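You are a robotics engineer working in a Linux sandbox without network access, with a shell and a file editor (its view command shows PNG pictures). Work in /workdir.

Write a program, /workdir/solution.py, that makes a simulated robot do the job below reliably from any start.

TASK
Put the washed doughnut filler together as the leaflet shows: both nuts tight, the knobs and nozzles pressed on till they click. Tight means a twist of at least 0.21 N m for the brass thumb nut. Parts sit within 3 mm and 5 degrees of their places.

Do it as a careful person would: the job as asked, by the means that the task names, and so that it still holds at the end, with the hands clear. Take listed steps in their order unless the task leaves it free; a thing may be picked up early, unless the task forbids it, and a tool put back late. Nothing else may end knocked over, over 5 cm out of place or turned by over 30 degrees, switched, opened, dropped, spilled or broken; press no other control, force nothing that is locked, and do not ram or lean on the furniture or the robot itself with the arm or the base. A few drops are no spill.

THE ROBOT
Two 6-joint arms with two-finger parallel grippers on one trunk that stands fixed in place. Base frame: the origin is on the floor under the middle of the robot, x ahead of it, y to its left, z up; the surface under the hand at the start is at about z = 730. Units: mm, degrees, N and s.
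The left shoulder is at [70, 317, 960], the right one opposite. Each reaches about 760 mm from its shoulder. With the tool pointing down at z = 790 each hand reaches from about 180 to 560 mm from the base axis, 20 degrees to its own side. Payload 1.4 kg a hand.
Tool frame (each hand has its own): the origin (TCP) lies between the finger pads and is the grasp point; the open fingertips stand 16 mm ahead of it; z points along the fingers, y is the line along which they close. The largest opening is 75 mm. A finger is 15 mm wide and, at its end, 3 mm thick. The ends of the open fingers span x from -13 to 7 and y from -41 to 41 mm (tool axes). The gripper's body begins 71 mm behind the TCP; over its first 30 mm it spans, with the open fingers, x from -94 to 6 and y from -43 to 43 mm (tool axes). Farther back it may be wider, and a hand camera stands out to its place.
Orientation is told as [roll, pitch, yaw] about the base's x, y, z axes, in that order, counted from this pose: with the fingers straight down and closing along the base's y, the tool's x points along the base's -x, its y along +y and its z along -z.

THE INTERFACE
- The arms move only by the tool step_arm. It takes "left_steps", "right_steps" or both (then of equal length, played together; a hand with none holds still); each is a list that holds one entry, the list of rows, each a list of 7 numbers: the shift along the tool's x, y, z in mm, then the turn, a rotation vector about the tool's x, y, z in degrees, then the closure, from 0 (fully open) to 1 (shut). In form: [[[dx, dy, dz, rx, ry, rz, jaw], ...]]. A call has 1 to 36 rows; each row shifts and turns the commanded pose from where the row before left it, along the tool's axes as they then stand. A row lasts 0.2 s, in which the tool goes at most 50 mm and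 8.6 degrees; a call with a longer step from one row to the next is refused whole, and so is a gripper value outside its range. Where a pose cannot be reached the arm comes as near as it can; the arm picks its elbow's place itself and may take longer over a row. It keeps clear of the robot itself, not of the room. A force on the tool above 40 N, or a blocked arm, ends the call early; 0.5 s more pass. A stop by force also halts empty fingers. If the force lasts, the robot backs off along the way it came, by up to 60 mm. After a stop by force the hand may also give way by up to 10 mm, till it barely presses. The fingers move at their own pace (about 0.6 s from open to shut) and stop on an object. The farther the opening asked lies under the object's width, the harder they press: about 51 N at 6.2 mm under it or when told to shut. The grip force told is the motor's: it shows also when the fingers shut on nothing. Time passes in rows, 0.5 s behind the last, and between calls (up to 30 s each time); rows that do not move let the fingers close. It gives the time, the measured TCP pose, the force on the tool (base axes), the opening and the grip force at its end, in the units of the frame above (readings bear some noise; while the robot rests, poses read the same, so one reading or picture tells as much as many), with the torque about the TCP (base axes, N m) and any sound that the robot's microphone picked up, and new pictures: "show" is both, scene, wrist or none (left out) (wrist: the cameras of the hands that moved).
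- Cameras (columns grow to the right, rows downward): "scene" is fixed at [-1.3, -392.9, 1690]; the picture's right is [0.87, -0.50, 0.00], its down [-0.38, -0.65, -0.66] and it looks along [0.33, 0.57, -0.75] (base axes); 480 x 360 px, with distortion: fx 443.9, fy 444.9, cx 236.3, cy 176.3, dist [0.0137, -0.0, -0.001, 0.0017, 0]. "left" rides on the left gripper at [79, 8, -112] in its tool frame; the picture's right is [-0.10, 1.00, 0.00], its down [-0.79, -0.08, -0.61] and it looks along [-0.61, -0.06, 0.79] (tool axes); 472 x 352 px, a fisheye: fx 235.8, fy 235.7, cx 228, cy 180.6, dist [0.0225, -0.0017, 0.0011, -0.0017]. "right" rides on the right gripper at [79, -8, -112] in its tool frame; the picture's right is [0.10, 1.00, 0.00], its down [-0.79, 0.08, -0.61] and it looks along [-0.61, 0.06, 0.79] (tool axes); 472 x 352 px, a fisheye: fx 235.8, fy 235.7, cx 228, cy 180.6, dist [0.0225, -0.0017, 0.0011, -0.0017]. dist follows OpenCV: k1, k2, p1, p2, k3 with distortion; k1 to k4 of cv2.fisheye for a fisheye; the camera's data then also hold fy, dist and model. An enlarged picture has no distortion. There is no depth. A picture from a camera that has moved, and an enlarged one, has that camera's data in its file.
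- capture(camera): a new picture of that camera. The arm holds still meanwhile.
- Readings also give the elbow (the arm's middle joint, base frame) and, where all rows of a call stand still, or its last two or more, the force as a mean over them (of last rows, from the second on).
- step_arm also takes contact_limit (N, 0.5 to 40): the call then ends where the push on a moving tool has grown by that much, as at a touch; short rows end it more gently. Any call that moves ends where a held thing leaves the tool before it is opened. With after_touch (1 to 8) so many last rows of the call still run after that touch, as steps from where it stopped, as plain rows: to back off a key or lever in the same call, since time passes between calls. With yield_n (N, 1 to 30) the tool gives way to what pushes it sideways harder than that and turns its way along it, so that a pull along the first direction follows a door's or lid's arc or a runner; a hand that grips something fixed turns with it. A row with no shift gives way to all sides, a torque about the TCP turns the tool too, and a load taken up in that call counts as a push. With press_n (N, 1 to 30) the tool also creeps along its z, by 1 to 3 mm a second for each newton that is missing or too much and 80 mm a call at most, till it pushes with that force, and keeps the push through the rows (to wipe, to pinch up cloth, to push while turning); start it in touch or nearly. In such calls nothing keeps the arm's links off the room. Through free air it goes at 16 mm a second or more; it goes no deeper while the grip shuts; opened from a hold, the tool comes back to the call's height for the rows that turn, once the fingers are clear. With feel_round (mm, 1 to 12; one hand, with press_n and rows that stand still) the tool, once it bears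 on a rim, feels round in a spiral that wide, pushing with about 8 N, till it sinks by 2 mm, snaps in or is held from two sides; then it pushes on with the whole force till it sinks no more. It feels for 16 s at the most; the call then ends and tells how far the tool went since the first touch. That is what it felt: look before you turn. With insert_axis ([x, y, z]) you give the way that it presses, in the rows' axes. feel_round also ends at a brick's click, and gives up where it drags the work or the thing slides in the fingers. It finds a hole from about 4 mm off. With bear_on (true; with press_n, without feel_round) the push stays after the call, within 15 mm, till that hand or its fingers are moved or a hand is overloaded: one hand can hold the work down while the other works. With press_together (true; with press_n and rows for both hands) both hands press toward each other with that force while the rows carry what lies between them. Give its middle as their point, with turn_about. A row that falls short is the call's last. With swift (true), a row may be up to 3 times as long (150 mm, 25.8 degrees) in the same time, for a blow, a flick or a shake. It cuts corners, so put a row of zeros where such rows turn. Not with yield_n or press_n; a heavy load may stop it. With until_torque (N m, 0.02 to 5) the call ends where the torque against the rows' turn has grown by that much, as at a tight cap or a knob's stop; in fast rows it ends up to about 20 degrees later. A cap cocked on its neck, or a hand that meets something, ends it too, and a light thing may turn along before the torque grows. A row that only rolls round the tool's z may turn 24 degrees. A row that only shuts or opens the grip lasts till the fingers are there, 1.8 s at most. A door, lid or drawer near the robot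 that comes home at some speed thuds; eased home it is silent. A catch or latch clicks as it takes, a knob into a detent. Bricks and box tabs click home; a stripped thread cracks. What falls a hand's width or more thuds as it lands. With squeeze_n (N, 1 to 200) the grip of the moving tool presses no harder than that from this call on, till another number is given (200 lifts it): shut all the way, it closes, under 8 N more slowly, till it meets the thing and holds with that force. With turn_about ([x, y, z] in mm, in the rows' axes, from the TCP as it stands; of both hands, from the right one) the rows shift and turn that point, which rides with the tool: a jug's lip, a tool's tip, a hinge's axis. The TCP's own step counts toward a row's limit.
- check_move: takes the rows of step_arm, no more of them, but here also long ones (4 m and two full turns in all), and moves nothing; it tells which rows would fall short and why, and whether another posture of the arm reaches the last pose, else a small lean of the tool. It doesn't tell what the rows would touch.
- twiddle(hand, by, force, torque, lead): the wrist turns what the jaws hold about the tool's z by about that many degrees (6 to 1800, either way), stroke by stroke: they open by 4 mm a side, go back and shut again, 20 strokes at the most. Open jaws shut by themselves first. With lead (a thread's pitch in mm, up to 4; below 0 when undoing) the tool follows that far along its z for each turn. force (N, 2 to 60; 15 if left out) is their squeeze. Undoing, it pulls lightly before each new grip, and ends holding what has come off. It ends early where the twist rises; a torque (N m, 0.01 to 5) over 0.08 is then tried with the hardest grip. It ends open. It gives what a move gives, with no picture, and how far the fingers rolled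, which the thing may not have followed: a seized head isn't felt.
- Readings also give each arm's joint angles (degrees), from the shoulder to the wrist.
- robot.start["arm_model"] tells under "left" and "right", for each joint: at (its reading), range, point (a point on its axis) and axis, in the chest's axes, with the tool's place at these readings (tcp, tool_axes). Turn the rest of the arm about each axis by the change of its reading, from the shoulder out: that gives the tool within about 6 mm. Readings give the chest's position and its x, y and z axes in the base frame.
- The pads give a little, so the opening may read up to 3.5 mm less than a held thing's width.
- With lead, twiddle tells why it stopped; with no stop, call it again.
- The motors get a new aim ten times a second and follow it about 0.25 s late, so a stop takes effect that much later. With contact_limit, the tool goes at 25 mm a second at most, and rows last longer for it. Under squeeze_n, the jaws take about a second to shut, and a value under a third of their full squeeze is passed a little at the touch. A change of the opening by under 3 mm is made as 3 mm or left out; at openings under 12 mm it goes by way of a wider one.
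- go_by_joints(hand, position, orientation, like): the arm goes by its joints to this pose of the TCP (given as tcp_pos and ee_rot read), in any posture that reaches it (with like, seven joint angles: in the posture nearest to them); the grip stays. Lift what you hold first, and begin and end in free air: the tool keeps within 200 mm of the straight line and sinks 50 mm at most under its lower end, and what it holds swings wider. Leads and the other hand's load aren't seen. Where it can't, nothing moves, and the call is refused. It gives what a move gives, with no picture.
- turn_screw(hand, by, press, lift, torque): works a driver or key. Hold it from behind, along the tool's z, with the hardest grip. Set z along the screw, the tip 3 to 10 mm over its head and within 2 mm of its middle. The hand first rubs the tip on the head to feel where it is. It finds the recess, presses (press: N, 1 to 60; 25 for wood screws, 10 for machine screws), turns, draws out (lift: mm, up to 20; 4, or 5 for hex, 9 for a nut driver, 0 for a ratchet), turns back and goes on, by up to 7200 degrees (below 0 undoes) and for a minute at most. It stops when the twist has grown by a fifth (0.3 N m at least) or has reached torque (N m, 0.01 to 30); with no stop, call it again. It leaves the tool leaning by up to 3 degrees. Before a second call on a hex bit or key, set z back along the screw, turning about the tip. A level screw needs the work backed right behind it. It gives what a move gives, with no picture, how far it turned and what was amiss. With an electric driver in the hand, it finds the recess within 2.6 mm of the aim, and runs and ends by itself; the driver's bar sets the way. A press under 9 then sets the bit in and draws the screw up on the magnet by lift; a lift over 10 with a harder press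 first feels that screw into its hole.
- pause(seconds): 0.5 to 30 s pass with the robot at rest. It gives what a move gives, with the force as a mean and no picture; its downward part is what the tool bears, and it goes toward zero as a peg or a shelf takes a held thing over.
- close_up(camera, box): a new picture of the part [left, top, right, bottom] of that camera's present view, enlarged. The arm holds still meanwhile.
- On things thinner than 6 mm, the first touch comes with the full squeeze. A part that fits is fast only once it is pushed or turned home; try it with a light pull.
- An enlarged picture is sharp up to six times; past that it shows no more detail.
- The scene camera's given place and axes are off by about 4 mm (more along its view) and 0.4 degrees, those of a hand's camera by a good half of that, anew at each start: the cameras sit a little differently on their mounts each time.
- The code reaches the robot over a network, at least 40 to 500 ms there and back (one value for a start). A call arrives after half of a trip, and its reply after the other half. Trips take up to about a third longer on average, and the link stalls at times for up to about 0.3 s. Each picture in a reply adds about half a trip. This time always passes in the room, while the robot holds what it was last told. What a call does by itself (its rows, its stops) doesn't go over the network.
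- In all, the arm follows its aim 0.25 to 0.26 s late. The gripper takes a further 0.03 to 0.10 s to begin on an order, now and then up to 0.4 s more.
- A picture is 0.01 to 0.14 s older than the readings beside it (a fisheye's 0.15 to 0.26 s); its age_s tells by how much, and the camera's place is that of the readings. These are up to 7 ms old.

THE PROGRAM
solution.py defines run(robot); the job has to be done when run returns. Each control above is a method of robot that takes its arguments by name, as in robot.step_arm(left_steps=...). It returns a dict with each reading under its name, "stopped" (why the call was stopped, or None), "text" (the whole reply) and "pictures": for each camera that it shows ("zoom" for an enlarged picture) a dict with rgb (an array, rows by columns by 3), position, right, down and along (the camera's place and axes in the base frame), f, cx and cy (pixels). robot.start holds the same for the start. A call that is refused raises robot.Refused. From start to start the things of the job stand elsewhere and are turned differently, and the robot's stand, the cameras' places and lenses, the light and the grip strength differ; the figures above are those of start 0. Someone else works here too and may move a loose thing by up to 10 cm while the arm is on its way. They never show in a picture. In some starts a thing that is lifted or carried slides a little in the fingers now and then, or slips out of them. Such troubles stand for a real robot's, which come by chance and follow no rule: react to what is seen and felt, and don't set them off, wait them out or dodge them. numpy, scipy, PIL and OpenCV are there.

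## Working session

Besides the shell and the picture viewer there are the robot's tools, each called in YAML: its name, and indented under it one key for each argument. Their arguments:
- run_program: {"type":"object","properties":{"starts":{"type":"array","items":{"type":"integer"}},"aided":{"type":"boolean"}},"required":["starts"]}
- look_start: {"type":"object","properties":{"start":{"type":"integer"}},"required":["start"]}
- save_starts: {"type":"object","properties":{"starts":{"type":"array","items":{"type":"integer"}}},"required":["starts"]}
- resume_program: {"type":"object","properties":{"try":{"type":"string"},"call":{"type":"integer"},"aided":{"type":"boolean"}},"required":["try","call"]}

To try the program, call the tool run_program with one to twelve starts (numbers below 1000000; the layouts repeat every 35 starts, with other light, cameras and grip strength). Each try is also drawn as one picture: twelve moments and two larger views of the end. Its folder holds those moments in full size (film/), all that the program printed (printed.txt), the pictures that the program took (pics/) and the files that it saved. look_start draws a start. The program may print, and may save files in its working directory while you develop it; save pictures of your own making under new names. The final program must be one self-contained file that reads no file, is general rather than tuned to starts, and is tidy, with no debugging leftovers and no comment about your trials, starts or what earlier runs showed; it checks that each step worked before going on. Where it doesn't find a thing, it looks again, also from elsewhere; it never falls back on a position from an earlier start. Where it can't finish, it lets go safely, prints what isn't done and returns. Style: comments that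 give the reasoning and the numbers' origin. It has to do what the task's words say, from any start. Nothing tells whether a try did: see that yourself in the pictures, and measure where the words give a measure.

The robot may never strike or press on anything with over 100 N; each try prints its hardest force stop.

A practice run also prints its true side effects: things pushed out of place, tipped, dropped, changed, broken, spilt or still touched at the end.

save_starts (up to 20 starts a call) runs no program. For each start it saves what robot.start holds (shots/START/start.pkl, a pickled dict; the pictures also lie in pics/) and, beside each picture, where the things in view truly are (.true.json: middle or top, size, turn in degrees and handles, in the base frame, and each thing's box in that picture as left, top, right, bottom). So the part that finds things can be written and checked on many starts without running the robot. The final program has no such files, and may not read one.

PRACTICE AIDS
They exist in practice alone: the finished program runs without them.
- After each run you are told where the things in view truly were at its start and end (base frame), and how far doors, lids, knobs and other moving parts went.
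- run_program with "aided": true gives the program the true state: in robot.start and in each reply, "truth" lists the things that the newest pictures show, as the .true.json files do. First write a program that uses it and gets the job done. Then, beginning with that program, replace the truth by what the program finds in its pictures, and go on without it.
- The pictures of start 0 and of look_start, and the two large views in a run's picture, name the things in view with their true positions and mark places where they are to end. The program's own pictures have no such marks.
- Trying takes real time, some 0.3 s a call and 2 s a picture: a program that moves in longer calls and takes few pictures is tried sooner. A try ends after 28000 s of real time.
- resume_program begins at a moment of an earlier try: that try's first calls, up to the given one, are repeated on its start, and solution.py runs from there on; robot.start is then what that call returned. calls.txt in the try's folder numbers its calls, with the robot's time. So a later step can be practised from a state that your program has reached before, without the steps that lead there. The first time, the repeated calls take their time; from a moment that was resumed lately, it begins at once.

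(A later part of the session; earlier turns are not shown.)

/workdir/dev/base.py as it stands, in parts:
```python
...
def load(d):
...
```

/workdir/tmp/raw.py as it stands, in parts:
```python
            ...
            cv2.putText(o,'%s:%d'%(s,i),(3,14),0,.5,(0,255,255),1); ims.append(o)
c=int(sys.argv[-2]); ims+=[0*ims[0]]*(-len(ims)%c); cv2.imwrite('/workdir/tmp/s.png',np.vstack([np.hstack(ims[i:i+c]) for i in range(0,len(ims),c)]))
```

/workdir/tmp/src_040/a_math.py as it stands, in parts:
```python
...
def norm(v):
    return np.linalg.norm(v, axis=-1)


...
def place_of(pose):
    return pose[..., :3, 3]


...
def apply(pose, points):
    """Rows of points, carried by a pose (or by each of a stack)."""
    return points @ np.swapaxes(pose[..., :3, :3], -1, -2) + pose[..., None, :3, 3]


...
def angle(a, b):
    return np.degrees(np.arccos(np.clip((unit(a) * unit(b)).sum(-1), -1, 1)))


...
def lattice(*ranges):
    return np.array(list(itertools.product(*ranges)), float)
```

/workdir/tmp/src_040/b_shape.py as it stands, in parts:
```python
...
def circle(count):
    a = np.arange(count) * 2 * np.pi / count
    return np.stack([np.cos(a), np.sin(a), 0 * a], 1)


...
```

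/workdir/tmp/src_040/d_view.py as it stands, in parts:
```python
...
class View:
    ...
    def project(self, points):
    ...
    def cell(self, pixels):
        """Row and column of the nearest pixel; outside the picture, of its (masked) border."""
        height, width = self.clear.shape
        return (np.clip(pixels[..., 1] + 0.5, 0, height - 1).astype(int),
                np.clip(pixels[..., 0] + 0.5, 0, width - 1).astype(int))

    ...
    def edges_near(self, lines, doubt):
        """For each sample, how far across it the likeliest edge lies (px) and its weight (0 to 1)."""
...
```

```bash
cd /workdir; cat src/f_arm.py
```

```text
# ---------------------------------------------------------------------------------------------
# An arm
# ---------------------------------------------------------------------------------------------
DOWN = np.diag([-1.0, 1, -1, 1])    # the tool with its fingers straight down
# From robot.start["arm_model"]: the way to each joint, its axis, and the way on to the TCP.
LINKS = shift([(0, 0, 0), (20, 0, 0), (0, 0, 264), (245, 0, 60), (0, 0, -74), (0, 0, 0)])
AXES = np.array([Z, Y, Y, Y, X, Z])
FLANGE = shift((-44, 0, -166.3)) @ DOWN
# The joints' ranges, counted from those links, less 4 degrees for the readings' errors.
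LOWEST, HIGHEST = np.array([[-140, -84, -62, -174, -84, -114], [140, 114, 81, -6, 84, 114]])
# The joints are springs (N m a degree, from the force readings), and stick till their aim leads
# by the angles of FRICTION. Sideways the tool gives some 5 mm for a newton, so it is pushed by
# leading each joint's aim by just the angle that the wanted force takes.
STIFFNESS = np.radians([80, 80, 80, 10, 10, 10])
FRICTION = np.array([0.18, 0.38, 0.28, 0.33, 0.16, 0.2])
LEVERS = np.array([6, 7, 6, 3, 3, 1.5])    # about how far the hand moves for a degree of each joint
# A finger from its tip backward: z, how far it reaches toward -x, and how thick it is.
FINGER = np.array([(16, -8.5, 2.8), (11, -12.5, 3.7), (6, -16, 4.5), (0, -20.5, 5.5), (-7, -27, 6.7),
                   (-15, -34, 8.7), (-25, -43, 13), (-36, -56, 18), (-49, -85, 22), (-62, -92, 22)])


def finger_shape(side):
    """The outline that a finger shows its camera; y counts from the finger's inner face."""
    shape = Shape(2.5)
    inner = [(3, 0.15, 16), (-8, 0.15, 16), (-19, 0.15, 1.5), (-42, 1.6, -24.5)]
    outer = [(4.5, 2.8, 16), (5, 7.6, -12.5), (4.2, 17.3, -37)]
    for corners in np.array(inner) * [1, side, 1], np.array(outer) * [1, side, 1]:
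        for a, b in zip(corners, corners[1:]):
            shape.line(a, b)
    shape.line((3.7, 0.5 * side, 16), (3.7, 2.3 * side, 16))
    return shape


def hand_spheres():
    """Spheres (x, y, z, radius) that cover the hand, each with the side to which it opens."""
    rows = []
    for z in (14.6, 10.5, 6, 1, -5, -12, -21, -32, -44, -57):
        far, thick = (np.interp(-z, -FINGER[:, 0], FINGER[:, i]) for i in (1, 2))
        r = thick / 2
        rows += [(x, side * r, z, r, side) for side in (1, -1)
                 for x in np.linspace(far + r, 5 - r, 3 if z > 0 else 4)]
    rows += [(x, side * y, z, 2, side) for x, z in ((-85, -48), (-93, -55), (-93, -63))    # the fingers' heels
             for y in (2, 20) for side in (1, -1)]
    # Farther from the fingertips the pose is less sure, so these are 3 mm larger than the parts.
    rows += [(x, side * 24, -74, 3, side) for x in (-94, -44, 6) for side in (1, -1)]      # carriers
    rows += [(*corner, 3, 0) for corner in lattice((-94, 6), (-43, 43), (-71, -101))]      # palm
    rows += [(*middle, 23, 0) for middle in lattice((-75, -44, -13), (-24, 24), [-89])]
    rows += [(-44, 0, -125, 34, 0), (-44, 0, -166, 37, 0), (-85, 0, -120, 22, 0)]          # motors
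    rows += [(85, y, -123, 21, 0) for y in (-9, 9)] + [(x, 0, -112, 14, 0) for x in (20, 48)]    # camera
    rows += [(x, y, z, 4, 0) for x, z in ((88, -102), (101, -128), (69, -119)) for y in (-26, 26)]
    return np.array(rows)


HAND = hand_spheres()
# The corners of camera, fingers and palm that the robot keeps off its own stand.
CORNERS = np.array([(x, 8 + side * 18, z) for x, z in ((88, -102), (94, -115), (101, -128), (75, -148)) for side in (1, -1)]
                   + [(x, side * y, z) for side in (1, -1) for x, y, z in
                      ((6, 20, 16), (6, 25, -14), (6, 42, -55), (6, 43, -100), (-92, 42, -52))], float)
# Spheres that cover the forearm, and the motor that stands out ahead of the wrist.
FOREARM = np.array([(x, 0, 60.0, 45) for x in (65, 125, 185, 245)])
WRIST = np.array([(45, 0, -30, 26), (55, 0, -74, 34), *[(82, 20 * y, 20 * z - 74, 15) for y, z, _ in circle(6)]])


def joints_of(poses, shoulder):
    """Joint angles for tool poses, as the motors would read them; NaN where out of reach."""
    wrist = apply(poses, np.array([[-44, 0, -166.3]]))[..., 0, :] - shoulder
    swivel = np.degrees(np.arctan2(wrist[..., 1], wrist[..., 0]))
    axes = turn(Z, -swivel) @ poses @ DOWN
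    pitch = np.arctan2(axes[..., 0, 2], axes[..., 2, 2])
    out = norm(wrist[..., :2]) - 20 + 74 * np.sin(pitch)
    up = wrist[..., 2] + 74 * np.cos(pitch)
    forearm = np.hypot(245, 60)
    cosine = (out ** 2 + up ** 2 - 264 ** 2 - forearm ** 2) / (2 * 264 * forearm)
    bend = np.arccos(np.where(np.abs(cosine) < 1, cosine, np.nan))
    lean = np.arctan2(out, up) - np.arctan2(forearm * np.sin(bend), 264 + forearm * np.cos(bend))
    elbow = bend + np.arctan2(60, 245) - np.pi / 2
    angles = [lean, elbow, pitch - lean - elbow, np.arcsin(np.clip(-axes[..., 1, 2], -1, 1)),
              np.arctan2(axes[..., 1, 0], axes[..., 1, 1])]
    return np.stack([swivel, *np.degrees(angles)], -1)


def leeway(joints):
    """How far the joint nearest to its limit is from it; below 0 where out of reach."""
    return np.nan_to_num(np.minimum(joints - LOWEST, HIGHEST - joints).min(-1), nan=-90)


def tool_at(arm, azimuth, radius, height, tilt, yaw=0.0):
    """A pose told round the arm's shoulder: tilt leans the fingertips away from it."""
    place = shift(np.stack(np.broadcast_arrays(radius, 0, height), -1))
    return shift(arm.shoulder * [1, 1, 0]) @ turn(Z, azimuth) @ place @ turn(Y, -tilt) @ turn(Z, yaw) @ DOWN


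class Mishap(Exception):
    """A step did not go as meant."""


class Arm:
    # What is left of the readings' error once the joints' offsets are known. It changes over
    # some 100 mm of travel.
    WOBBLE = (0.7, 0.7, 0.7, 0.17, 0.17, 0.17)

    def __init__(self, robot, scene, side):
        self.robot, self.scene, self.side = robot, scene, side
        self.shoulder = np.array([60.0, 300 if side == "left" else -300, 960])
        # Each joint reads up to a few degrees wrong, and the whole arm sags a little.
        self.foot = scene.add(None, np.eye(4), (2, 2, 1, 0.7, 0.7, 0))
        self.foot.motion = shift(self.shoulder)
        self.links = []
        for axis in AXES:
            doubt = np.concatenate([[0.6] * 3, 0.25 + 1.4 * axis])
            self.links.append(scene.add(([self.foot] + self.links)[-1], np.eye(4), doubt))
        self.flange = scene.add(self.links[-1], np.eye(4), (2.5, 2.5, 2.5, 0.3, 0.3, 1.5))
        self.flange.motion = FLANGE
        self.hand = scene.add(self.flange, np.eye(4), self.WOBBLE)
        self.fingers = [Frame(self.hand, np.eye(4), None, finger_shape(side)) for side in (1, -1)]
        self.reading, self.jaw, self.load, self.clicks = None, 0.0, None, 0
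        self.read(robot.start)
        self.aims, self.bias = self.joints, np.zeros(6)
        picture = robot.start["pictures"][side]
        mount = shift(picture["position"])
        mount[:3, :3] = Rotation.from_matrix(np.transpose([picture[k] for k in ("right", "down", "along")])).as_matrix()
        self.camera = scene.add(self.hand, inverse(self.reading) @ mount, (2, 2, 2, 0.25, 0.25, 0.25))
        self.lens = View(picture, self.camera, self.blinds())    # to tell what a pose would show
        self.white, self.other, self.chance = None, None, np.random.default_rng(0)
        self.snags = np.zeros((0, 6))    # joint readings that the arm has failed to get to

    def read(self, reply):
        """Take in a reply's readings."""
        self.reply, before = reply, self.reading
        self.reading = shift(reply[self.side + "_tcp_pos"])
        angles = Rotation.from_euler("xyz", reply[self.side + "_ee_rot"], degrees=True)
        self.reading[:3, :3] = angles.as_matrix() @ DOWN[:3, :3]
        self.joints = joints_of(self.reading, self.shoulder)
        self.opening = reply[self.side + "_grip_width"]
        for link, motion in zip(self.links, LINKS @ turn(AXES, self.joints)):
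            link.motion = motion
        for finger, side in zip(self.fingers, (1, -1)):
            finger.motion = shift(side * self.opening / 2 * Y)
        if before is not None:
            travel = norm(twist_between(before, self.reading, place_of(before)) * [1, 1, 1, 3, 3, 3])
            self.scene.fade(self.hand, np.exp(-travel / 150), self.WOBBLE)

    def chain(self, joints, true=True):
        """The poses of the six links and of the tool at these joint readings."""
        pose, poses = (self.foot.pose if true else self.foot.motion), []
        for i, link in enumerate(self.links):
            pose = pose @ LINKS[i] @ turn(AXES[i], joints[..., i]) @ (link.local if true else np.eye(4))
            poses.append(pose)
        return poses + [pose @ FLANGE @ (self.flange.local @ self.hand.local if true else np.eye(4))]

    def blinds(self, open_fingers=False):
        """The corners of the hand's parts that stand in its camera's view."""
        wide = self.opening / 2 + 20
        pieces = [np.vstack([lattice((-60, 7), (-wide, 0, wide), [-56]), lattice((-60, 15), (-45, 45), (-75, -130))])]
        if not open_fingers:
            corners = np.array([(x, y, z) for z, far, thick in FINGER for x in (far, 5) for y in (0, thick)])
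            pieces += [(corners + self.opening / 2 * Y) * [1, side, 1] for side in (1, -1)]
        return [apply(self.hand.pose, piece) for piece in pieces]

    def readings_for(self, poses):
        """The joint readings at which the tool truly has these poses."""
        joints = joints_of(poses, self.shoulder)
        for _ in range(2):
            joints = np.where(np.isnan(joints).any(-1, keepdims=True), (LOWEST + HIGHEST) / 2, joints)
            miss = inverse(self.chain(joints)[-1]) @ self.chain(joints, False)[-1]
            joints = joints_of(poses @ miss, self.shoulder)
        return joints

    def spare(self, joints):
        """The leeway in degrees, or the mm left to the stand less 4, whichever is less."""
        links = self.chain(np.nan_to_num(joints), False)
        corners = gap(STAND.solids, apply(links[-1], CORNERS * [1, np.sign(self.shoulder[1]), 1]))
        wrist = gap(STAND.solids, np.stack([place_of(links[3]), place_of(links[4])], -2), 80) - 45
        # A joint's stop goes by its true angle, the robot's own limit by its reading.
        offsets = (turn_of(np.array([link.local for link in self.links])) * AXES).sum(1)
        return np.min([leeway(joints), leeway(joints + offsets), corners.min(-1) - 4, wrist.min(-1) - 4], 0)

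    def gaps(self, joints, opening, solids, loaded=False):
        """How far each sphere of the arm, and each point of its load, is from the solids."""
        links = self.chain(joints)
        hand = HAND[:, :3] + np.multiply.outer(np.divide(opening, 2), HAND[:, 4:] * Y)
        gaps = [gap(solids, apply(links[-1], hand), 57) - HAND[:, 3]]
        gaps += [gap(solids, apply(link, spheres[:, :3]), 65) - spheres[:, 3]
                 for link, spheres in ((links[2], FOREARM), (links[3], WRIST))]
        if loaded and self.load:
            gaps.append(gap(solids + STAND.solids, apply(links[-1] @ self.load.local, self.load.shape.hull), 22) - 2)
        return np.concatenate(gaps, -1)

    def call(self, control, **arguments):
        try:
            reply = getattr(self.robot, control)(**arguments)
        except self.robot.Refused as refusal:
            raise Mishap(f"a move was refused: {refusal}") from None
        self.read(reply)
        self.clicks += "snap" in str(reply.get("heard"))
        return reply

    def relax(self):
        """Command the pose that the arm has. That ends any push, and makes the command known."""
        self.aims, reply = self.joints, self.reply
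        self.call("go_by_joints", hand=self.side, position=list(reply[self.side + "_tcp_pos"]),
                  orientation=list(reply[self.side + "_ee_rot"]))

    def play(self, aims, **options):
        """Command these joint angles, one row for each set."""
        poses = self.chain(np.array([self.aims, *aims]), False)[-1]
        steps = inverse(poses[:-1]) @ poses[1:]
        rows = np.column_stack([place_of(steps), turn_of(steps), [self.jaw] * len(steps)])
        self.aims = aims[-1]
        for first in range(0, len(rows), 36):
            options[self.side + "_steps"] = [rows[first:first + 36].tolist()]
            reply = self.call("step_arm", **options)
            stopped = reply["stopped"] or ("out of reach" in reply["text"] and "the arm fell short")
            if stopped:
                self.relax()
            if self.load and self.opening < min(self.load.gripped - 3, 0.75 * self.load.gripped):
                part, self.load = self.load, None
                self.scene.lose(part)
                raise Mishap(f"the {part.kind.name} slipped out of the fingers")
            if stopped:
                raise Mishap(stopped)

    def grip(self, opening, squeeze=200):
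        self.jaw = float(np.clip(1 - opening / 75, 0, 1))
        self.play([self.aims], squeeze_n=squeeze)

    def give(self, force, point, torque=0 * Z):
        """How far each joint's aim has to lead for a force at a point (N) and a torque (N m)."""
        links = np.array(self.chain(self.joints)[:6])
        axes = (links[:, :3, :3] @ AXES[..., None])[..., 0]
        return (np.cross(axes, point - place_of(links)) @ force / 1000 + axes @ torque) / STIFFNESS

    def sag(self):
        """The lead that carries the arm's unbalanced weight and its load."""
        return self.bias + (self.give(self.load.kind.weight * Z, place_of(self.load.pose)) if self.load else 0)

    def steer(self, corners, pace, rest=1, **options):
        """Take the aims through these corners at `pace` mm a row, setting off and stopping gently."""
        aims = np.vstack([np.linspace(a, b, 40) for a, b in zip([self.aims, *corners], corners)])
        poses = self.chain(aims, False)[-1]
        steps = inverse(poses[:-1]) @ poses[1:]
        # A degree counts as 5 mm, which keeps a row under its limits of 50 mm and 8.6 degrees.
        way = np.cumsum([0, *np.maximum(norm(place_of(steps)), 5 * norm(turn_of(steps)))])
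        count = np.arange(int(way[-1] / pace) + 3)
        speeds = np.minimum(np.minimum(count, count[::-1]) + 1, 3)
        marks = way[-1] * np.cumsum([*speeds, *[0] * rest]) / speeds.sum()
        self.play(np.transpose([np.interp(marks, way, angles) for angles in aims.T]), **options)

    def thrust(self, force, point):
        """Push for a moment. Leading the arm that far for longer would be taken for a blocked arm."""
        rise = np.linspace(0, 1, 2 + int(norm(force) / 4))    # 4 N take up to 35 mm and 7.5 degrees
        self.play(self.aims + np.outer([*rise[1:], 1, 1, *rise[-2::-1]], self.give(force, point)))

    def follow(self, corners, pace, **options):
        """Go through these joint readings in free air. Each aim leads by the joint's friction."""
        corners, start, sag = np.array(corners), self.joints, self.sag()
        legs = np.diff([start, *corners], axis=0)
        lead, leads = (self.aims - start - sag).clip(-FRICTION / 2, FRICTION / 2), []
        for leg in legs:
            lead = np.where(np.abs(leg) > 0.1, FRICTION * np.tanh(leg / 0.25), lead)
            leads.append(lead)
        self.snags = np.vstack([self.snags, corners[-1]])    # till it has got there
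        self.steer(corners + leads + sag, pace, **options)
        if np.abs(corners[-1] - self.joints).max() > 3:    # once more, from a command that is surely known
            self.relax()
            self.steer([corners[-1] + lead + sag], 12)
        miss = corners[-1] - self.joints
        if np.abs(miss).max() > 3:
            self.relax()
            raise Mishap("the arm did not get where it was sent")
        self.bias, self.snags = (self.bias + 0.2 * miss.clip(-1, 1)).clip(-1.5, 1.5), self.snags[:-1]

    def glide(self, target, pace=12):
        """Go straight to a pose near by."""
        count = 1 + int(norm(place_of(target) - place_of(self.hand.pose)) / 15)
        joints = self.readings_for(between(self.hand.pose, target, np.linspace(0, 1, count + 1)[1:]))
        if self.spare(joints).min() < -6:
            raise Mishap("a pose is out of reach")
        self.follow(joints, pace)

    def settle(self, target, within, tries=4):
        """Glide to a pose, and again as long as the joints' friction leaves the tool off it."""
        for _ in range(tries):
            self.glide(target, 8)
            miss = twist_between(self.hand.pose, target, place_of(target))
            note("settle", miss)
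            if norm(miss[:3] * [1, 1, 0.6]) < within and norm(miss[3:]) < within:
                break

    def park(self):
        """Hold the hand high up and to its own side."""
        joints = joints_of(tool_at(self, 25 * np.sign(self.shoulder[1]), 260, 1000, 4), self.shoulder)
        if np.abs(joints - self.joints).max() > 4:
            self.find_way(joints)

    def travel(self, target):
        """Go to a pose far off. Only one arm is over the bench at a time, so the two never meet."""
        joints = self.readings_for(target)
        if self.spare(joints) < -4:
            raise Mishap("a pose is out of reach")
        self.other.park()
        self.find_way(joints)

    def find_way(self, goal):
        """Go to joint readings by way of two corners, which are bred at random till the way is short and clear."""
        ends = np.array([self.joints, goal])
        solids, opening = self.scene.solids([self.load]), max(self.opening, 75 * (1 - self.jaw))

        def room(joints):
            return np.concatenate([self.gaps(joints, opening, solids, True), self.spare(joints)[..., None] + 10], -1)

        def judge(starts, stops, shares):
            """The costs of legs, and by how much they come too near to things."""
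            joints = starts[..., None, :] + shares[:, None] * (stops - starts)[..., None, :]
            gaps, from_ends = room(joints), norm((joints[..., None, :] - ends) * LEVERS)[..., None]
            # All should keep 18 mm off and must keep the least, but near an end no more than it does there.
            lack = ((at_ends + 0.15 * from_ends).min(-2).clip(max=18) - gaps).clip(0)
            fault = ((at_ends + 0.02 * from_ends - slack).min(-2).clip(max=least) - gaps).clip(0).max(-1).sum(-1)
            return norm((stops - starts) * LEVERS) * (1 + (lack.max(-1) ** 2).mean(-1) / 4) + 300 * fault, fault

        # Leaning the shoulder back lifts the hand, and bending the elbow draws it in.
        lifts = [ends + (0, -lean, bend, lean - bend, 0, 0)
                 for lean, bend in ((0, 0), (8, 0), (18, 0), (30, 8), (42, 20), (8, -15))]
        lifts += [self.readings_for(shift(up * Z) @ self.chain(ends)[-1] @ shift(-back * Z))
                  for up, back in ((70, 0), (15, 70))]
        lifts = np.where(np.isnan(lifts).any(-1, keepdims=True), ends, lifts)
        at_ends, near_end = room(ends), np.linspace(0.2, 1, 10) ** 2
        between_corners = np.linspace(0, 1, 8 + int(norm((goal - self.joints) * LEVERS) / 25))
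        # Out of a nook there is no wide way, so narrower ones are allowed by and by.
        for (least, slack), generation in itertools.product([(7, 1), (3, 2), (1, 3), (0, 5)], range(20)):
            if not generation:
                corners = lattice(lifts[:, 0], lifts[:, 1])
            corners = corners.clip(LOWEST - 2, HIGHEST + 2)
            costs, faults = np.sum(judge(ends, corners, near_end), 2) + judge(corners[:, 0], corners[:, 1], between_corners)
            best = costs.argmin()
            length = norm(np.diff([ends[0], *corners[best], ends[1]], axis=0) * LEVERS).sum()
            if not faults[best] and (costs[best] < (1.3 + 0.3 * generation) * length + 30 or generation > 15):
                note("travel", generation + 20 * (7 - least), length, costs[best])
                return self.follow([*corners[best], ends[1]], (28 if self.load else 38) / (1 + (costs[best] > 2 * length + 30)))
            steps = np.geomspace(2, 150, 24)[:, None, None] * self.chance.normal(size=(24, 2, 6)) / LEVERS
            corners = np.concatenate([corners[[best]], corners[best] + steps * (self.chance.random((24, 2, 1)) < 0.7)])
        raise Mishap("there is no clear way")
```

```bash
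cd /workdir; cat src/d_view.py src/e_scene.py; ls tmp/ends | wc -l; cat /tmp/bash_jobs.1000/1123b257a9ad/rc
```

```text
# ---------------------------------------------------------------------------------------------
# Pictures
# ---------------------------------------------------------------------------------------------
class View:
    """One picture, and the frame of the camera that took it."""

    def __init__(self, picture, camera, blinds, white=None):
        self.camera, self.pose = camera, camera.pose
        self.focal = np.array([picture["f"], picture.get("fy", picture["f"])], np.float32)
        self.centre = np.array([picture["cx"], picture["cy"]], np.float32)
        self.fisheye = picture["dist"] if picture.get("model") == "fisheye" else None
        rgb = cv2.GaussianBlur(picture["rgb"].astype(np.float32), (0, 0), 0.7)
        self.white = white_of(rgb) if white is None else white
        self.image = np.clip(rgb * (130 / self.white), 0, 255).astype(np.uint8)
        self.grain = 0.4 + 1.5 * np.percentile(norm(np.diff(rgb[::3], axis=1) * 130 / self.white), 35) / 3 ** 0.5
        self.clear = np.zeros(rgb.shape[:2], np.uint8)
        self.clear[4:-4, 4:-4] = 1
        if self.fisheye is not None:   # the lens leaves the corners black, from 1.15 f on
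            self.clear &= norm(np.indices(self.clear.shape).T - self.centre[::-1]).T < 1.13 * self.focal[0]
        for corners in blinds:
            hull = cv2.convexHull(np.clip(self.project(corners), -3000, 3000).astype(np.int32))
            cv2.fillConvexPoly(self.clear, hull, 0)
        self.clear = cv2.erode(self.clear, np.ones((5, 5), np.uint8))
        self.fresh, self.maps = self.clear, {}

    def kept(self, camera, outlines):
        """The view for a later search, blind to the edges that known things account for."""
        view = copy.copy(self)
        view.camera, view.maps, view.fresh = camera, {}, self.fresh.copy()
        for points, tangents, step in outlines:
            ends = self.project(points[:, None] + 0.6 * step * tangents[:, None] * [[-1], [1]])
            cv2.polylines(view.fresh, np.round(ends).astype(np.int32), False, 0, 4)
        return view

    @property
    def eye(self):
        return place_of(self.pose)

    def project(self, points):
        local = (points - self.eye.astype(points.dtype)) @ self.pose[:3, :3].astype(points.dtype)
        if self.fisheye is None:
            scale = 1 / np.maximum(local[..., 2], 1e-3)
        else:
            off_axis = np.hypot(local[..., 0], local[..., 1]) + 1e-6
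            theta = np.arctan2(off_axis, local[..., 2])
            k1, k2, k3, k4 = map(float, self.fisheye)
            square = np.minimum(theta * theta, 1.5)
            scale = theta * (1 + square * (k1 + square * (k2 + square * (k3 + square * k4)))) / off_axis
        return local[..., :2] * scale[..., None] * self.focal + self.centre

    def cell(self, pixels):
        """Row and column of the nearest pixel; outside the picture, of its (masked) border."""
        height, width = self.clear.shape
        return (np.clip(pixels[..., 1] + 0.5, 0, height - 1).astype(int),
                np.clip(pixels[..., 0] + 0.5, 0, width - 1).astype(int))

    def shows(self, points):
        return self.clear[self.cell(self.project(points))] > 0

    def tint(self, points, colour):
        """How like a colour the picture is at these points, from 0 to 1."""
        rgb = self.image[self.cell(self.project(points))] + 3.0
        return np.exp(-0.5 * (norm(rgb / rgb.sum(-1, keepdims=True) - colour) / 0.13) ** 2)

    def lines(self, points, tangents):
        """Where edge samples show: pixels, and unit vectors along and across the edge."""
        pixels = self.project(points)
        along = unit(self.project(points + 0.1 * tangents) - pixels)
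        return pixels, along, along[..., ::-1] * [-1, 1]

    def edges_near(self, lines, doubt):
        """For each sample, how far across it the likeliest edge lies (px) and its weight (0 to 1)."""
        pixels, along, across = lines
        half = int(min(26, 2.5 * doubt.max() + 3))
        steps = np.arange(-half, half + 1.0)
        spots = np.float32(pixels[:, None] + steps[:, None] * across[:, None])
        picture = self.image.astype(np.float32)
        before, middle, after = (cv2.remap(picture, spots + np.float32(side * along[:, None]), None,
                                           cv2.INTER_LINEAR, borderMode=cv2.BORDER_REPLICATE)
                                 for side in (-1.5, 0, 1.5))
        profile = (before + middle + after) / 3
        # Grey levels per pixel across the edge, less what an edge of another direction would add.
        slope = (norm(profile[:, 2:] - profile[:, :-2]) / 2 - 0.2 * norm(after - before)[:, 1:-1]) / 3 ** 0.5
        left, here, right = slope[:, :-2], slope[:, 1:-1], slope[:, 2:]
        peaks = here * (here >= left) * (here >= right)
        steps = steps[2:-2]
        best = np.argmax(np.minimum(peaks, 12) * np.exp(-0.5 * (steps / doubt[:, None]) ** 2), 1)
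        left, here, right, peak = (a[np.arange(len(best)), best] for a in (left, here, right, peaks))
        miss = steps[best] + np.clip(0.5 * (left - right) / (left - 2 * here + right - 1e-6), -0.5, 0.5)
        return miss, self.strength(peak) / (1 + (miss / (0.8 * doubt)) ** 2) ** 2

    def strength(self, slope):
        """0 for a slope that the picture's grain may give, 1 for one that is surely an edge."""
        return np.clip((slope - self.grain) / (1 + self.grain), 0, 1)

    def edge_maps(self, slack):
        """For each of 8 directions: is there such an edge within `slack` px, beyond chance?"""
        if slack not in self.maps:
            dx, dy = (cv2.Sobel(self.image, cv2.CV_32F, 1 - i, i, scale=1 / 8) for i in (0, 1))
            xx, xy, yy = ((a * b).mean(2) for a, b in ((dx, dx), (dx, dy), (dy, dy)))
            layers = []
            for a in np.arange(8) * np.pi / 8:
                square = np.abs(xx * np.cos(a) ** 2 + xy * np.sin(2 * a) + yy * np.sin(a) ** 2)
                slope = np.sqrt(square) - 2 * np.sqrt(np.abs(xx + yy - square))
                layer = np.float32(self.strength(slope) * self.fresh)
                layer = cv2.dilate(layer, np.ones((2 * slack - 1,) * 2, np.uint8))
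                layers.append(cv2.GaussianBlur(layer, (0, 0), 0.6 * slack))
            layers = np.array(layers)
            self.maps[slack] = np.int8(100 * (layers - 0.7 * layers.mean(0)))
        return self.maps[slack]

    def busy(self, points):
        """How much unexplained edge there is within some 10 px of each point."""
        if "busy" not in self.maps:
            self.maps["busy"] = cv2.blur(self.edge_maps(2).max(0).clip(0).astype(np.uint8), (21, 21))
        return self.maps["busy"][self.cell(self.project(points))] / 100

    def votes(self, points, tangents, offsets, slack):
        """The summed edge evidence for an outline at each of many offsets, and the samples' count."""
        across = self.lines(points, tangents)[2]
        layer = np.round(np.arctan2(across[:, 1], across[:, 0]) * 8 / np.pi).astype(int) % 8
        row, column = self.cell(self.project(np.float32(points) + np.float32(offsets[:, None])))
        clear = self.fresh[row, column]
        return (self.edge_maps(slack)[layer, row, column] * clear).sum(1) / 100, clear.sum(1)


def white_of(rgb):
    """The bench's colour: that of the bright and nearly grey pixels."""
    pixels = rgb[::4, ::4].reshape(-1, 3)
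    pixels = pixels[np.ptp(pixels, axis=1) < 0.22 * pixels.max(1)]
    bright = pixels.sum(1)
    return np.median(pixels[bright > 0.6 * np.percentile(bright, 90)], 0) + 1


# ---------------------------------------------------------------------------------------------
# What is where. The arms' links, the cameras and all things form a tree of frames whose small
# errors are the state of one Kalman filter; each picture corrects them by the edges it shows.
# ---------------------------------------------------------------------------------------------
class Frame:
    """A pose within a parent: a known motion (a joint, say), then a part that is estimated."""

    def __init__(self, parent, local, slot=None, shape=None):
        self.parent, self.local, self.slot, self.shape = parent, local, slot, shape
        self.motion = np.eye(4)
        self.pivot = place_of(local).copy()

    @property
    def base(self):
        return self.parent.pose @ self.motion if self.parent else self.motion

    @property
    def pose(self):
        return self.base @ self.local


class Scene:
    SIZE = 6 * 52

    def __init__(self):
        self.frames = []
        self.cov = np.zeros((self.SIZE, self.SIZE))
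        self.things = []     # the frames that fill space
        self.anchor = self.add(None, np.eye(4), [0] * 6, BODY)    # bolted down: all else is told from it

    def add(self, parent, local, doubt, shape=None):
        start = 6 * len(self.frames)
        self.frames.append(Frame(parent, local, slice(start, start + 6), shape))
        self.reset(self.frames[-1], parent, local, doubt)
        return self.frames[-1]

    def reset(self, frame, parent, local, doubt, pivot=None):
        """Start a frame afresh; doubt is along and about the parent's axes, in mm and degrees."""
        frame.parent, frame.local = parent, local
        frame.pivot = place_of(local).copy() if pivot is None else pivot
        self.cov[frame.slot] = self.cov[:, frame.slot] = 0
        self.loosen(frame, doubt)

    def set_down(self, frame, pose, doubt):
        self.reset(frame, self.anchor, inverse(self.anchor.pose) @ pose, doubt)

    def lose(self, part):
        """Stop counting on a part. Its frame stays where it was last, as a hint for the search."""
        self.set_down(part, part.pose, [0] * 6)
        self.things.remove(part)

    def loosen(self, frame, doubt):
        self.cov[frame.slot, frame.slot] += np.diag(np.square(doubt))

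    def fade(self, frame, share, doubt):
        """Keep only a share of what is known of an error that is `doubt` in size."""
        frame.local = between(np.eye(4), frame.local, share)
        self.cov[frame.slot] *= share
        self.cov[:, frame.slot] *= share
        self.loosen(frame, np.multiply(doubt, np.sqrt(1 - share ** 2)))

    def save(self):
        return self.cov.copy(), [(f, f.parent, f.local, f.pivot) for f in self.frames]

    def restore(self, state):
        self.cov = state[0].copy()
        for frame, parent, local, pivot in state[1]:
            frame.parent, frame.local, frame.pivot = parent, local, pivot

    def solids(self, without=()):
        return [s for thing in self.things if thing not in without for s in thing.shape.solids_at(thing.pose)]

    def lever(self, frame, about):
        """The matrix that turns the state into this frame's twist about a point."""
        matrix = np.zeros((6, self.SIZE))
        while frame:
            if frame.slot:
                base = frame.base
                axes, arm = base[:3, :3], about - apply(base, frame.pivot[None])[0]
                block = matrix[:, frame.slot]
                block[:3, :3] = block[3:, 3:] = axes
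                block[:3, 3:] = np.radians(np.cross(axes.T, arm).T)
            frame = frame.parent
        return matrix

    def samples(self, view, things, solids):
        """For each thing, which of its edge samples the view should show."""
        points = [thing.shape.outline(thing.pose, view.eye)[0] for thing in things]
        joined = np.concatenate(points)
        seen = view.shows(joined)
        seen[seen] = in_sight(solids, joined[seen], view.eye)
        return np.split(seen, np.cumsum([len(p) for p in points])[:-1])

    def first_guess(self, things, view):
        """The state that explains the sideways shift at which the things' edges match best."""
        masks = self.samples(view, things, self.solids())
        points, tangents = (np.concatenate(a)[np.concatenate(masks)][::3]
                            for a in zip(*[thing.shape.outline(thing.pose, view.eye) for thing in things]))
        if len(points) < 20:
            return np.zeros(self.SIZE)
        about = points.mean(0)
        across = np.linalg.svd(unit(about - view.eye)[None])[2][1:]
        row = across @ (self.lever(things[np.argmax([m.sum() for m in masks])], about) - self.lever(view.camera, about))[:3]
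        cov = row @ self.cov @ row.T + 0.3 * np.eye(2)
        shifts = lattice(*[np.linspace(-4, 4, 21)] * 2)
        shifts = shifts[norm(shifts) <= 4] @ np.linalg.cholesky(cov).T
        votes = view.votes(points, tangents, shifts @ across, 2)[0]
        return self.cov @ row.T @ np.linalg.solve(cov, shifts[np.argmax(votes)])

    def fit(self, things, views, rounds=5, widest=10.0, guess=None):
        """Correct the state by the things' edges. Gives each thing's (matched, expected) samples.

        The search for an edge is as wide as the filter's doubt at first, and narrows each round.
        """
        start = np.array([frame.local for frame in self.frames])
        pivots = np.array([frame.pivot for frame in self.frames])

        def move_to(state):
            for frame, local in zip(self.frames, nudge(start, state.reshape(-1, 6)[:len(start)], pivots)):
                frame.local = local
            for view in views:
                view.pose = view.camera.pose
            return state

        offset = move_to(np.zeros(self.SIZE) if guess is None else guess)
        others = self.solids(things)
        for count in range(rounds):
            tally = {thing: np.zeros(2) for thing in things}
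            if count % 3 == 0:
                solids = others + [s for thing in things for s in thing.shape.solids_at(thing.pose)]
                seen = [self.samples(view, things, solids) for view in views]
            rows, misses = [np.zeros((1, self.SIZE))], [np.zeros(1)]
            for view, masks in zip(views, seen):
                for thing, mask in zip(things, masks):
                    if mask.sum() >= 4:
                        width = max(0, 1 - count / (rounds - 2))
                        row, miss, matched = self.measure(view, thing, mask, widest, width)
                        rows.append(row)
                        misses.append(miss)
                        tally[thing] += matched
            rows, misses = np.concatenate(rows), np.concatenate(misses)
            spread = self.cov @ rows.T
            gain = np.linalg.solve(rows @ spread + np.eye(len(rows)), spread.T).T
            offset = move_to(gain @ (misses + rows @ offset))
        self.cov -= gain @ spread.T
        self.cov = (self.cov + self.cov.T) / 2
        return tally

    def measure(self, view, thing, mask, widest, width):
        """One thing's edges in one view, boiled down to six equations of unit variance."""
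        points, tangents = (a[mask] for a in thing.shape.outline(thing.pose, view.eye))
        lines = view.lines(points, tangents)
        moved = view.project(points[:, None] + 0.1 * np.eye(3)) - lines[0][:, None]
        per_mm = (moved * lines[2][:, None]).sum(2) / 0.1
        about = points.mean(0)
        jacobian = np.hstack([per_mm, np.radians(np.cross(points - about, per_mm))])
        lever = self.lever(thing, about) - self.lever(view.camera, about)
        spread = np.sqrt(((jacobian @ (lever @ self.cov @ lever.T)) * jacobian).sum(1).clip(0))
        # In the end an edge may be off by a pixel, or by the 0.4 mm that the shapes are true to.
        least = np.hypot(1.0, 0.4 * norm(per_mm))
        doubt = least * np.maximum(1, np.minimum(1.3 * spread, widest) / least) ** width
        miss, weight = view.edges_near(lines, doubt)
        scale = 0.6 * np.sqrt(weight) / doubt    # neighbouring samples share their errors
        packed = np.linalg.qr(np.column_stack([jacobian, miss]) * scale[:, None], mode="r")[:6]
        fresh = view.fresh[view.cell(lines[0])]
        return packed[:, :6] @ lever, packed[:, 6], (weight @ fresh, fresh.sum())

    def kept(self, view, things):
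        outlines = [(*(a[mask] for a in thing.shape.outline(thing.pose, view.eye)), thing.shape.step)
                    for thing, mask in zip(things, self.samples(view, things, self.solids()))]
        return view.kept(Frame(self.anchor, inverse(self.anchor.pose) @ view.pose), outlines)


117cat: /tmp/bash_jobs.1000/1123b257a9ad/rc: No such file or directory
```

```bash
cd /workdir; cat dev/harness.py | head -120; ls tmp/ends | sed 's/_[0-9]*.pkl//' | uniq -c
```

```text
"""Runs the sources with logging and checkpoints; resumes from a checkpoint when the robot starts mid-way."""
import os; os.environ['OMP_NUM_THREADS']='1'; os.environ['OPENBLAS_NUM_THREADS']='1'
import sys,glob,pickle,time,traceback,json,shutil
import numpy as np, cv2
cv2.setNumThreads(1)
np.set_printoptions(precision=2,suppress=True,linewidth=200)
T0=time.time()
def P(v,k): return v
for f in sorted(glob.glob(os.environ.get('SRC','/workdir/src')+'/*.py')): exec(compile(open(f).read(),f,'exec'))
G=dict(globals())
IDS={id(v):('g',k) for k,v in G.items() if isinstance(v,(Shape,Kind)) or k in('LEVEL','LEANING','SEATED','SUNK','ASKEW')}
for k,v in G.items():
    if isinstance(v,Kind): IDS[id(v.shape)]=('s',k)
S=type('S',(),dict(robot=None,job=None,n=0,f=None,pics=0,t=0))
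class Pk(pickle.Pickler):
    def persistent_id(s,o):
        if isinstance(o,Rob): return ('r',0)
        if isinstance(o,Grasp):
            for k,v in G.items():
                if isinstance(v,Kind) and any(o is g for g in grasps_of(v)): return ('gr',(k,list(grasps_of(v)).index(o)))
        return IDS.get(id(o))
class Up(pickle.Unpickler):
    def persistent_load(s,p): return S.robot if p[0]=='r' else G[p[1]] if p[0]=='g' else grasps_of(G[p[1][0]])[p[1][1]] if p[0]=='gr' else G[p[1]].shape
class Replay:
    """Gives back a run's replies in order, whatever is asked."""
    Refused=KeyError
    def __init__(s,d): s.f=open(d+'/log.pkl','rb'); s.start=s.next()[2]
    def next(s):
        n,k,r=pickle.load(s.f)
        for p in r['pictures'].values(): p['rgb']=cv2.imdecode(p['rgb'],1)
        return n,k,r
    def __getattr__(s,n):
        def f(**k):
            m,_,r=s.next(); assert m==n,(m,n); return r
        return f
def replay(d,ck=None):
    """A job on a replayed run, from its start or from a checkpoint of that same run."""
    d=glob.glob('/workdir/runs/'+d)[0]; rp=Replay(d); S.robot=Rob(rp); S.n=0
    if ck is None: S.job=Job(S.robot); return S.job
    job=restore(d+'/ck_%s.pkl'%ck); first=int(open(d+'/dev.log').readline().split()[0]) if rp.start.get('time_s',1)>0 else 0
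    for _ in range(S.n-first): pickle.load(rp.f)
    return job
class Rob:
    def __init__(s,r):
        s.r=r; s.start=r.start; s.Refused=r.Refused; s.f=None if isinstance(r,Replay) else open('log.pkl','wb'); s.dump('start',{},r.start)
    def dump(s,n,k,r):
        if not s.f: return
        r=dict(r); r['pictures']={c:{**p,'rgb':cv2.imencode('.png',p['rgb'])[1]} for c,p in r.get('pictures',{}).items()}
        pickle.dump((n,k,r),s.f); s.f.flush()
    def __getattr__(s,n):
        def f(**k):
            r=getattr(s.r,n)(**k); s.dump(n,k,r); S.n+=1; S.t=r.get('time_s',S.t)
            o={a:b for a,b in k.items() if not a.endswith('_steps') and a not in('camera','box','squeeze_n','position','orientation','hand','swift','until_torque')}
            if o or r.get('stopped'): log('  call',n,o,'STOP' if r.get('stopped') else '',r.get('stopped') or '',extra(r))
            elif n=='step_arm' and extra(r).split(' F=')[0].strip(' |'): log('  call',n,extra(r))
            return r
        return f
def extra(r):
    skip=('time_s','left_','right_','chest','left joints','right joints','stopped')
    h='left'
    return ' | '.join(l for l in r['text'].split('\n') if not l.startswith(skip))+(' F=%s T=%s w=%s'%(r.get(h+'_mean force',r.get(h+'_contact_force')),r.get(h+'_wrist_torque'),r.get(h+'_grip_width')) if 'time_s' in r else '')
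def log(*a):
    if S.f: print('%4d %4.0f %3.0f %4.0f'%(S.n,S.t,time.process_time(),time.time()-T0),*a,file=S.f,flush=True)
    else: print(*a)
def overlay(view,scene,things,sc=2,im=None,col=(0,255,0)):
    if im is None:
        im=cv2.resize(view.image,None,fx=sc,fy=sc,interpolation=cv2.INTER_CUBIC); m=cv2.resize(view.clear,None,fx=sc,fy=sc,interpolation=0)==0; im[m]=im[m]*.8+[0,0,30]
    if not things: return im
    sol=scene.solids(things)+[s for t in things for s in t.shape.solids_at(t.pose)]
    for t,m in zip(things,scene.samples(view,things,sol)):
        if not m.any(): continue
        p,tg=(a[m] for a in t.shape.outline(t.pose,view.eye)); u,al,ac=view.lines(p,tg)
        for a,b in zip(u,al):
            q=(a+.5)*sc-.5; cv2.line(im,tuple(np.round((q-1.2*b)*16).astype(int)),tuple(np.round((q+1.2*b)*16).astype(int)),col,1,cv2.LINE_AA,4)
    return im
def fmt(x):
    if isinstance(x,Frame): return '%s%s'%(x.kind.name if hasattr(x,'kind') else 'frame',fmt(x.pose))
    if isinstance(x,np.ndarray) and x.shape==(4,4): return '(%.1f,%.1f,%.1f|z %.2f,%.2f,%.2f|x %.2f,%.2f,%.2f)'%(*place_of(x),*x[:3,2],*x[:3,0])
    if isinstance(x,(float,np.floating)): return '%.2f'%x
    if isinstance(x,(list,tuple)): return '['+' '.join(fmt(y) for y in x)+']'
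    if isinstance(x,(dict,View)): return ''
    return str(x)
def snap(view,things,tag=''):
    if not S.f: return
    os.makedirs('ov',exist_ok=True)
    cv2.imwrite('ov/%04d%s.jpg'%(S.n,tag),overlay(view,S.job.scene,things,1.5)[...,::-1],[1,88])
def note(what,*a):
    if what=='look':
        arm,view,things,m,e=a; snap(view,things); log('  look',arm.side[0],'f%d'%view.focal[0],'%.2f of %d'%(m/(e+1e-9),e)); return
    if what=='inspect':
        snap(a[-1],[Frame(None,a[2],None,a[0].shape)],'i'); log(what,a[0].kind.name,fmt(a[1]),fmt(a[2])); return
    if what=='refit':
        snap(a[-1],[a[0]],'r'); log('  refit',fmt(a[0]),fmt(a[1])); return
    if what=='view': snap(a[0],a[1],'v'); return
    log(what,*[fmt(x) for x in a])
def checkpoint(job,name):
    for v in job.views: v.maps={}
    views=job.views
    if name!='prepared': job.views=[]
    with open('ck_%s.pkl'%name,'wb') as f: Pk(f).dump((S.n,job))
    job.views=views
    r=job.left.reply
    json.dump([S.n,S.t,r['left_tcp_pos']],open('ck_%s.json'%name,'w'))
    log('CHECKPOINT',name,'call',S.n)
def upgrade(job):
    job.left.other,job.right.other=job.right,job.left
    for a in job.left,job.right: a.snags=getattr(a,"snags",np.zeros((0,6)))
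    for a in job.left,job.right:
        if not hasattr(a,'chance'): a.chance=np.random.default_rng(0)
def restore(path):
    S.n,job=Up(open(path,'rb')).load(); S.job=job; upgrade(job); return job
def run(robot,body):
    S.robot=robot=Rob(robot); S.f=open('dev.log','w'); job=None
    if robot.start.get('time_s',1)>0:
        want=json.load(open('/workdir/dev/resume.json')); start=os.getcwd().split('start')[-1].split('_')[0]
        job=restore(want[start]); log('resumed',want[start])
    try:
        if job is None:
            job=S.job=Job(robot); job.persist(None,job.prepare); checkpoint(job,'prepared')
        body(job)
      7 039_start11
      6 039_start12
      6 039_start13
      6 039_start14
      6 039_start16
      6 039_start17
      4 039_start18
      6 039_start2
      6 039_start38
      6 039_start39
      5 039_start45
      6 039_start8
      6 040_start15
      6 040_start19
      6 040_start40
      6 040_start41
      8 040_start42
      6 040_start43
      6 040_start44
      5 040_start48
```

```bash
cd /workdir; cat > tmp/t24.py <<'E'
import os,sys; sys.path.insert(0,'/workdir/dev')
import harness as H
from harness import *
tiles=[]
for f in sorted(glob.glob('tmp/ends/*.pkl')):
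    v,end,a=pickle.load(open(f,'rb'))
    g=np.linspace(-21,21,104); pts=np.stack(np.broadcast_arrays(g[None],g[:,None],0),-1).reshape(-1,3)
    px=v.project(apply(end,pts)).reshape(104,104,2).astype(np.float32)
    t=cv2.remap(v.image,px,None,cv2.INTER_LINEAR)
    sl=angle(v.eye-place_of(end),end[:3,2])
    t=np.ascontiguousarray(t); n=os.path.basename(f)[:-4].replace('start','').replace('0','',1)
    t=np.vstack([t,np.zeros((22,104,3),np.uint8)])
    cv2.putText(t,n,(0,112),0,0.33,(255,255,0)); cv2.putText(t,'%d %.2f %d'%(a[0],a[1],sl),(0,123),0,0.33,(255,255,0))
    tiles.append(t)
while len(tiles)%16: tiles.append(tiles[0]*0)
im=np.vstack([np.hstack(tiles[i:i+16]) for i in range(0,len(tiles),16)])
cv2.imwrite('tmp/s.png',im[...,::-1])
E
python tmp/t24.py
```

```text
(no output)
```

View /workdir/tmp/s.png

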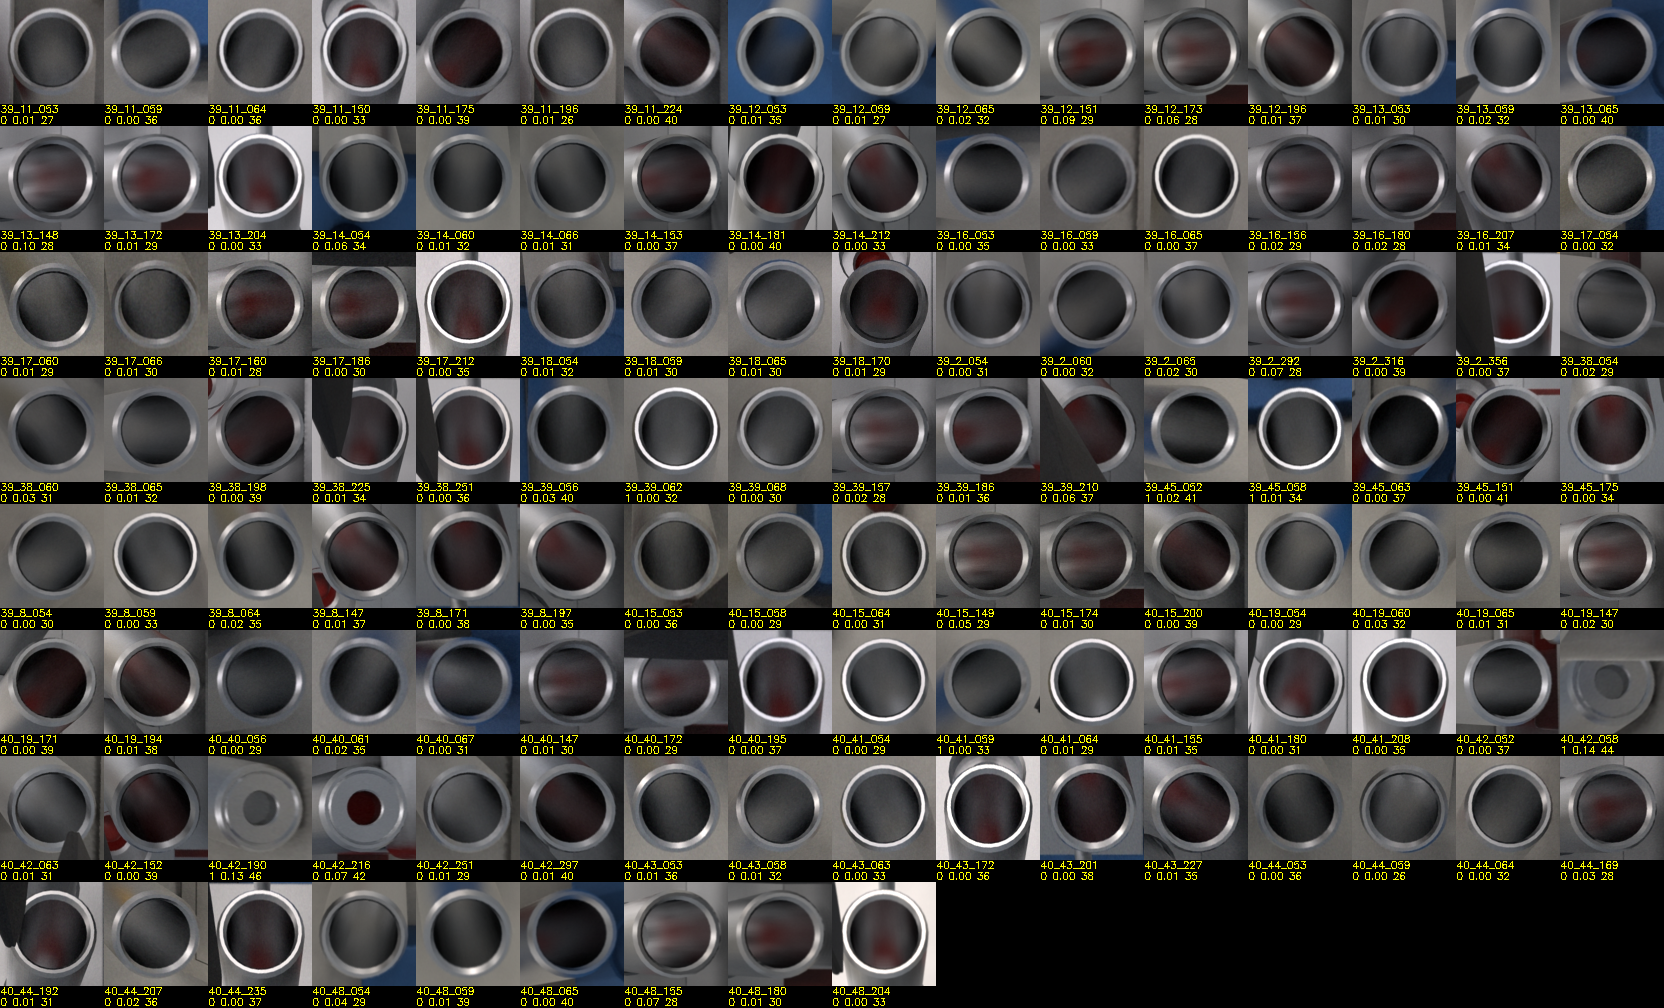

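```bash
cd /workdir; cat > tmp/t25.py <<'E'
import os,sys; sys.path.insert(0,'/workdir/dev')
import harness as H
from harness import *
rows=[]
for f in sorted(glob.glob('tmp/ends/*.pkl')):
    v,end,a=pickle.load(open(f,'rb'))
    def hole(r,off):
        ring=apply(end,r*circle(30)+off)
        lines=v.lines(ring,np.cross(Z,circle(30))@end[:3,:3].T)
        return v.edges_near(lines,np.full(30,0.7*v.focal[0]/norm(v.eye-place_of(end))))[1].mean()
    h=max(hole(6.9,o) for o in lattice([-1.5,0,1.5],[-1.5,0,1.5],[0]))
    g=lambda r:np.median(v.image[v.cell(v.project(apply(end,r*circle(40))))].mean(1))
    rows.append((h,hole(6.9,0*X),g(11)/g(16),os.path.basename(f)))
rows.sort(reverse=True)
for r in rows[:12]: print('%.2f %.2f %.2f %s'%r)
rows.sort(key=lambda r:-r[2]); print()
for r in rows[:12]: print('%.2f %.2f %.2f %s'%r)
E
python tmp/t25.py; cat /tmp/bash_jobs.1000/1123b257a9ad/rc
```

```text
0.94 0.94 0.98 040_start42_216.pkl
0.85 0.85 0.99 040_start42_190.pkl
0.83 0.83 0.99 040_start42_058.pkl
0.11 0.11 0.28 039_start38_225.pkl
0.08 0.00 0.31 039_start39_210.pkl
0.08 0.03 0.27 039_start45_052.pkl
0.08 0.01 0.29 039_start8_059.pkl
0.08 0.03 0.69 039_start13_148.pkl
0.07 0.07 0.37 039_start8_064.pkl
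0.07 0.02 0.42 039_start38_060.pkl
0.07 0.01 0.40 039_start12_151.pkl
0.07 0.02 0.44 039_start13_172.pkl

0.85 0.85 0.99 040_start42_190.pkl
0.83 0.83 0.99 040_start42_058.pkl
0.94 0.94 0.98 040_start42_216.pkl
0.03 0.02 0.73 040_start15_174.pkl
0.08 0.03 0.69 039_start13_148.pkl
0.04 0.04 0.66 040_start15_149.pkl
0.06 0.06 0.65 039_start16_180.pkl
0.05 0.04 0.65 040_start48_155.pkl
0.05 0.03 0.65 039_start39_157.pkl
0.06 0.03 0.64 039_start12_173.pkl
0.03 0.03 0.62 039_start16_156.pkl
0.04 0.01 0.60 040_start19_147.pklcat: /tmp/bash_jobs.1000/1123b257a9ad/rc: No such file or directory
```

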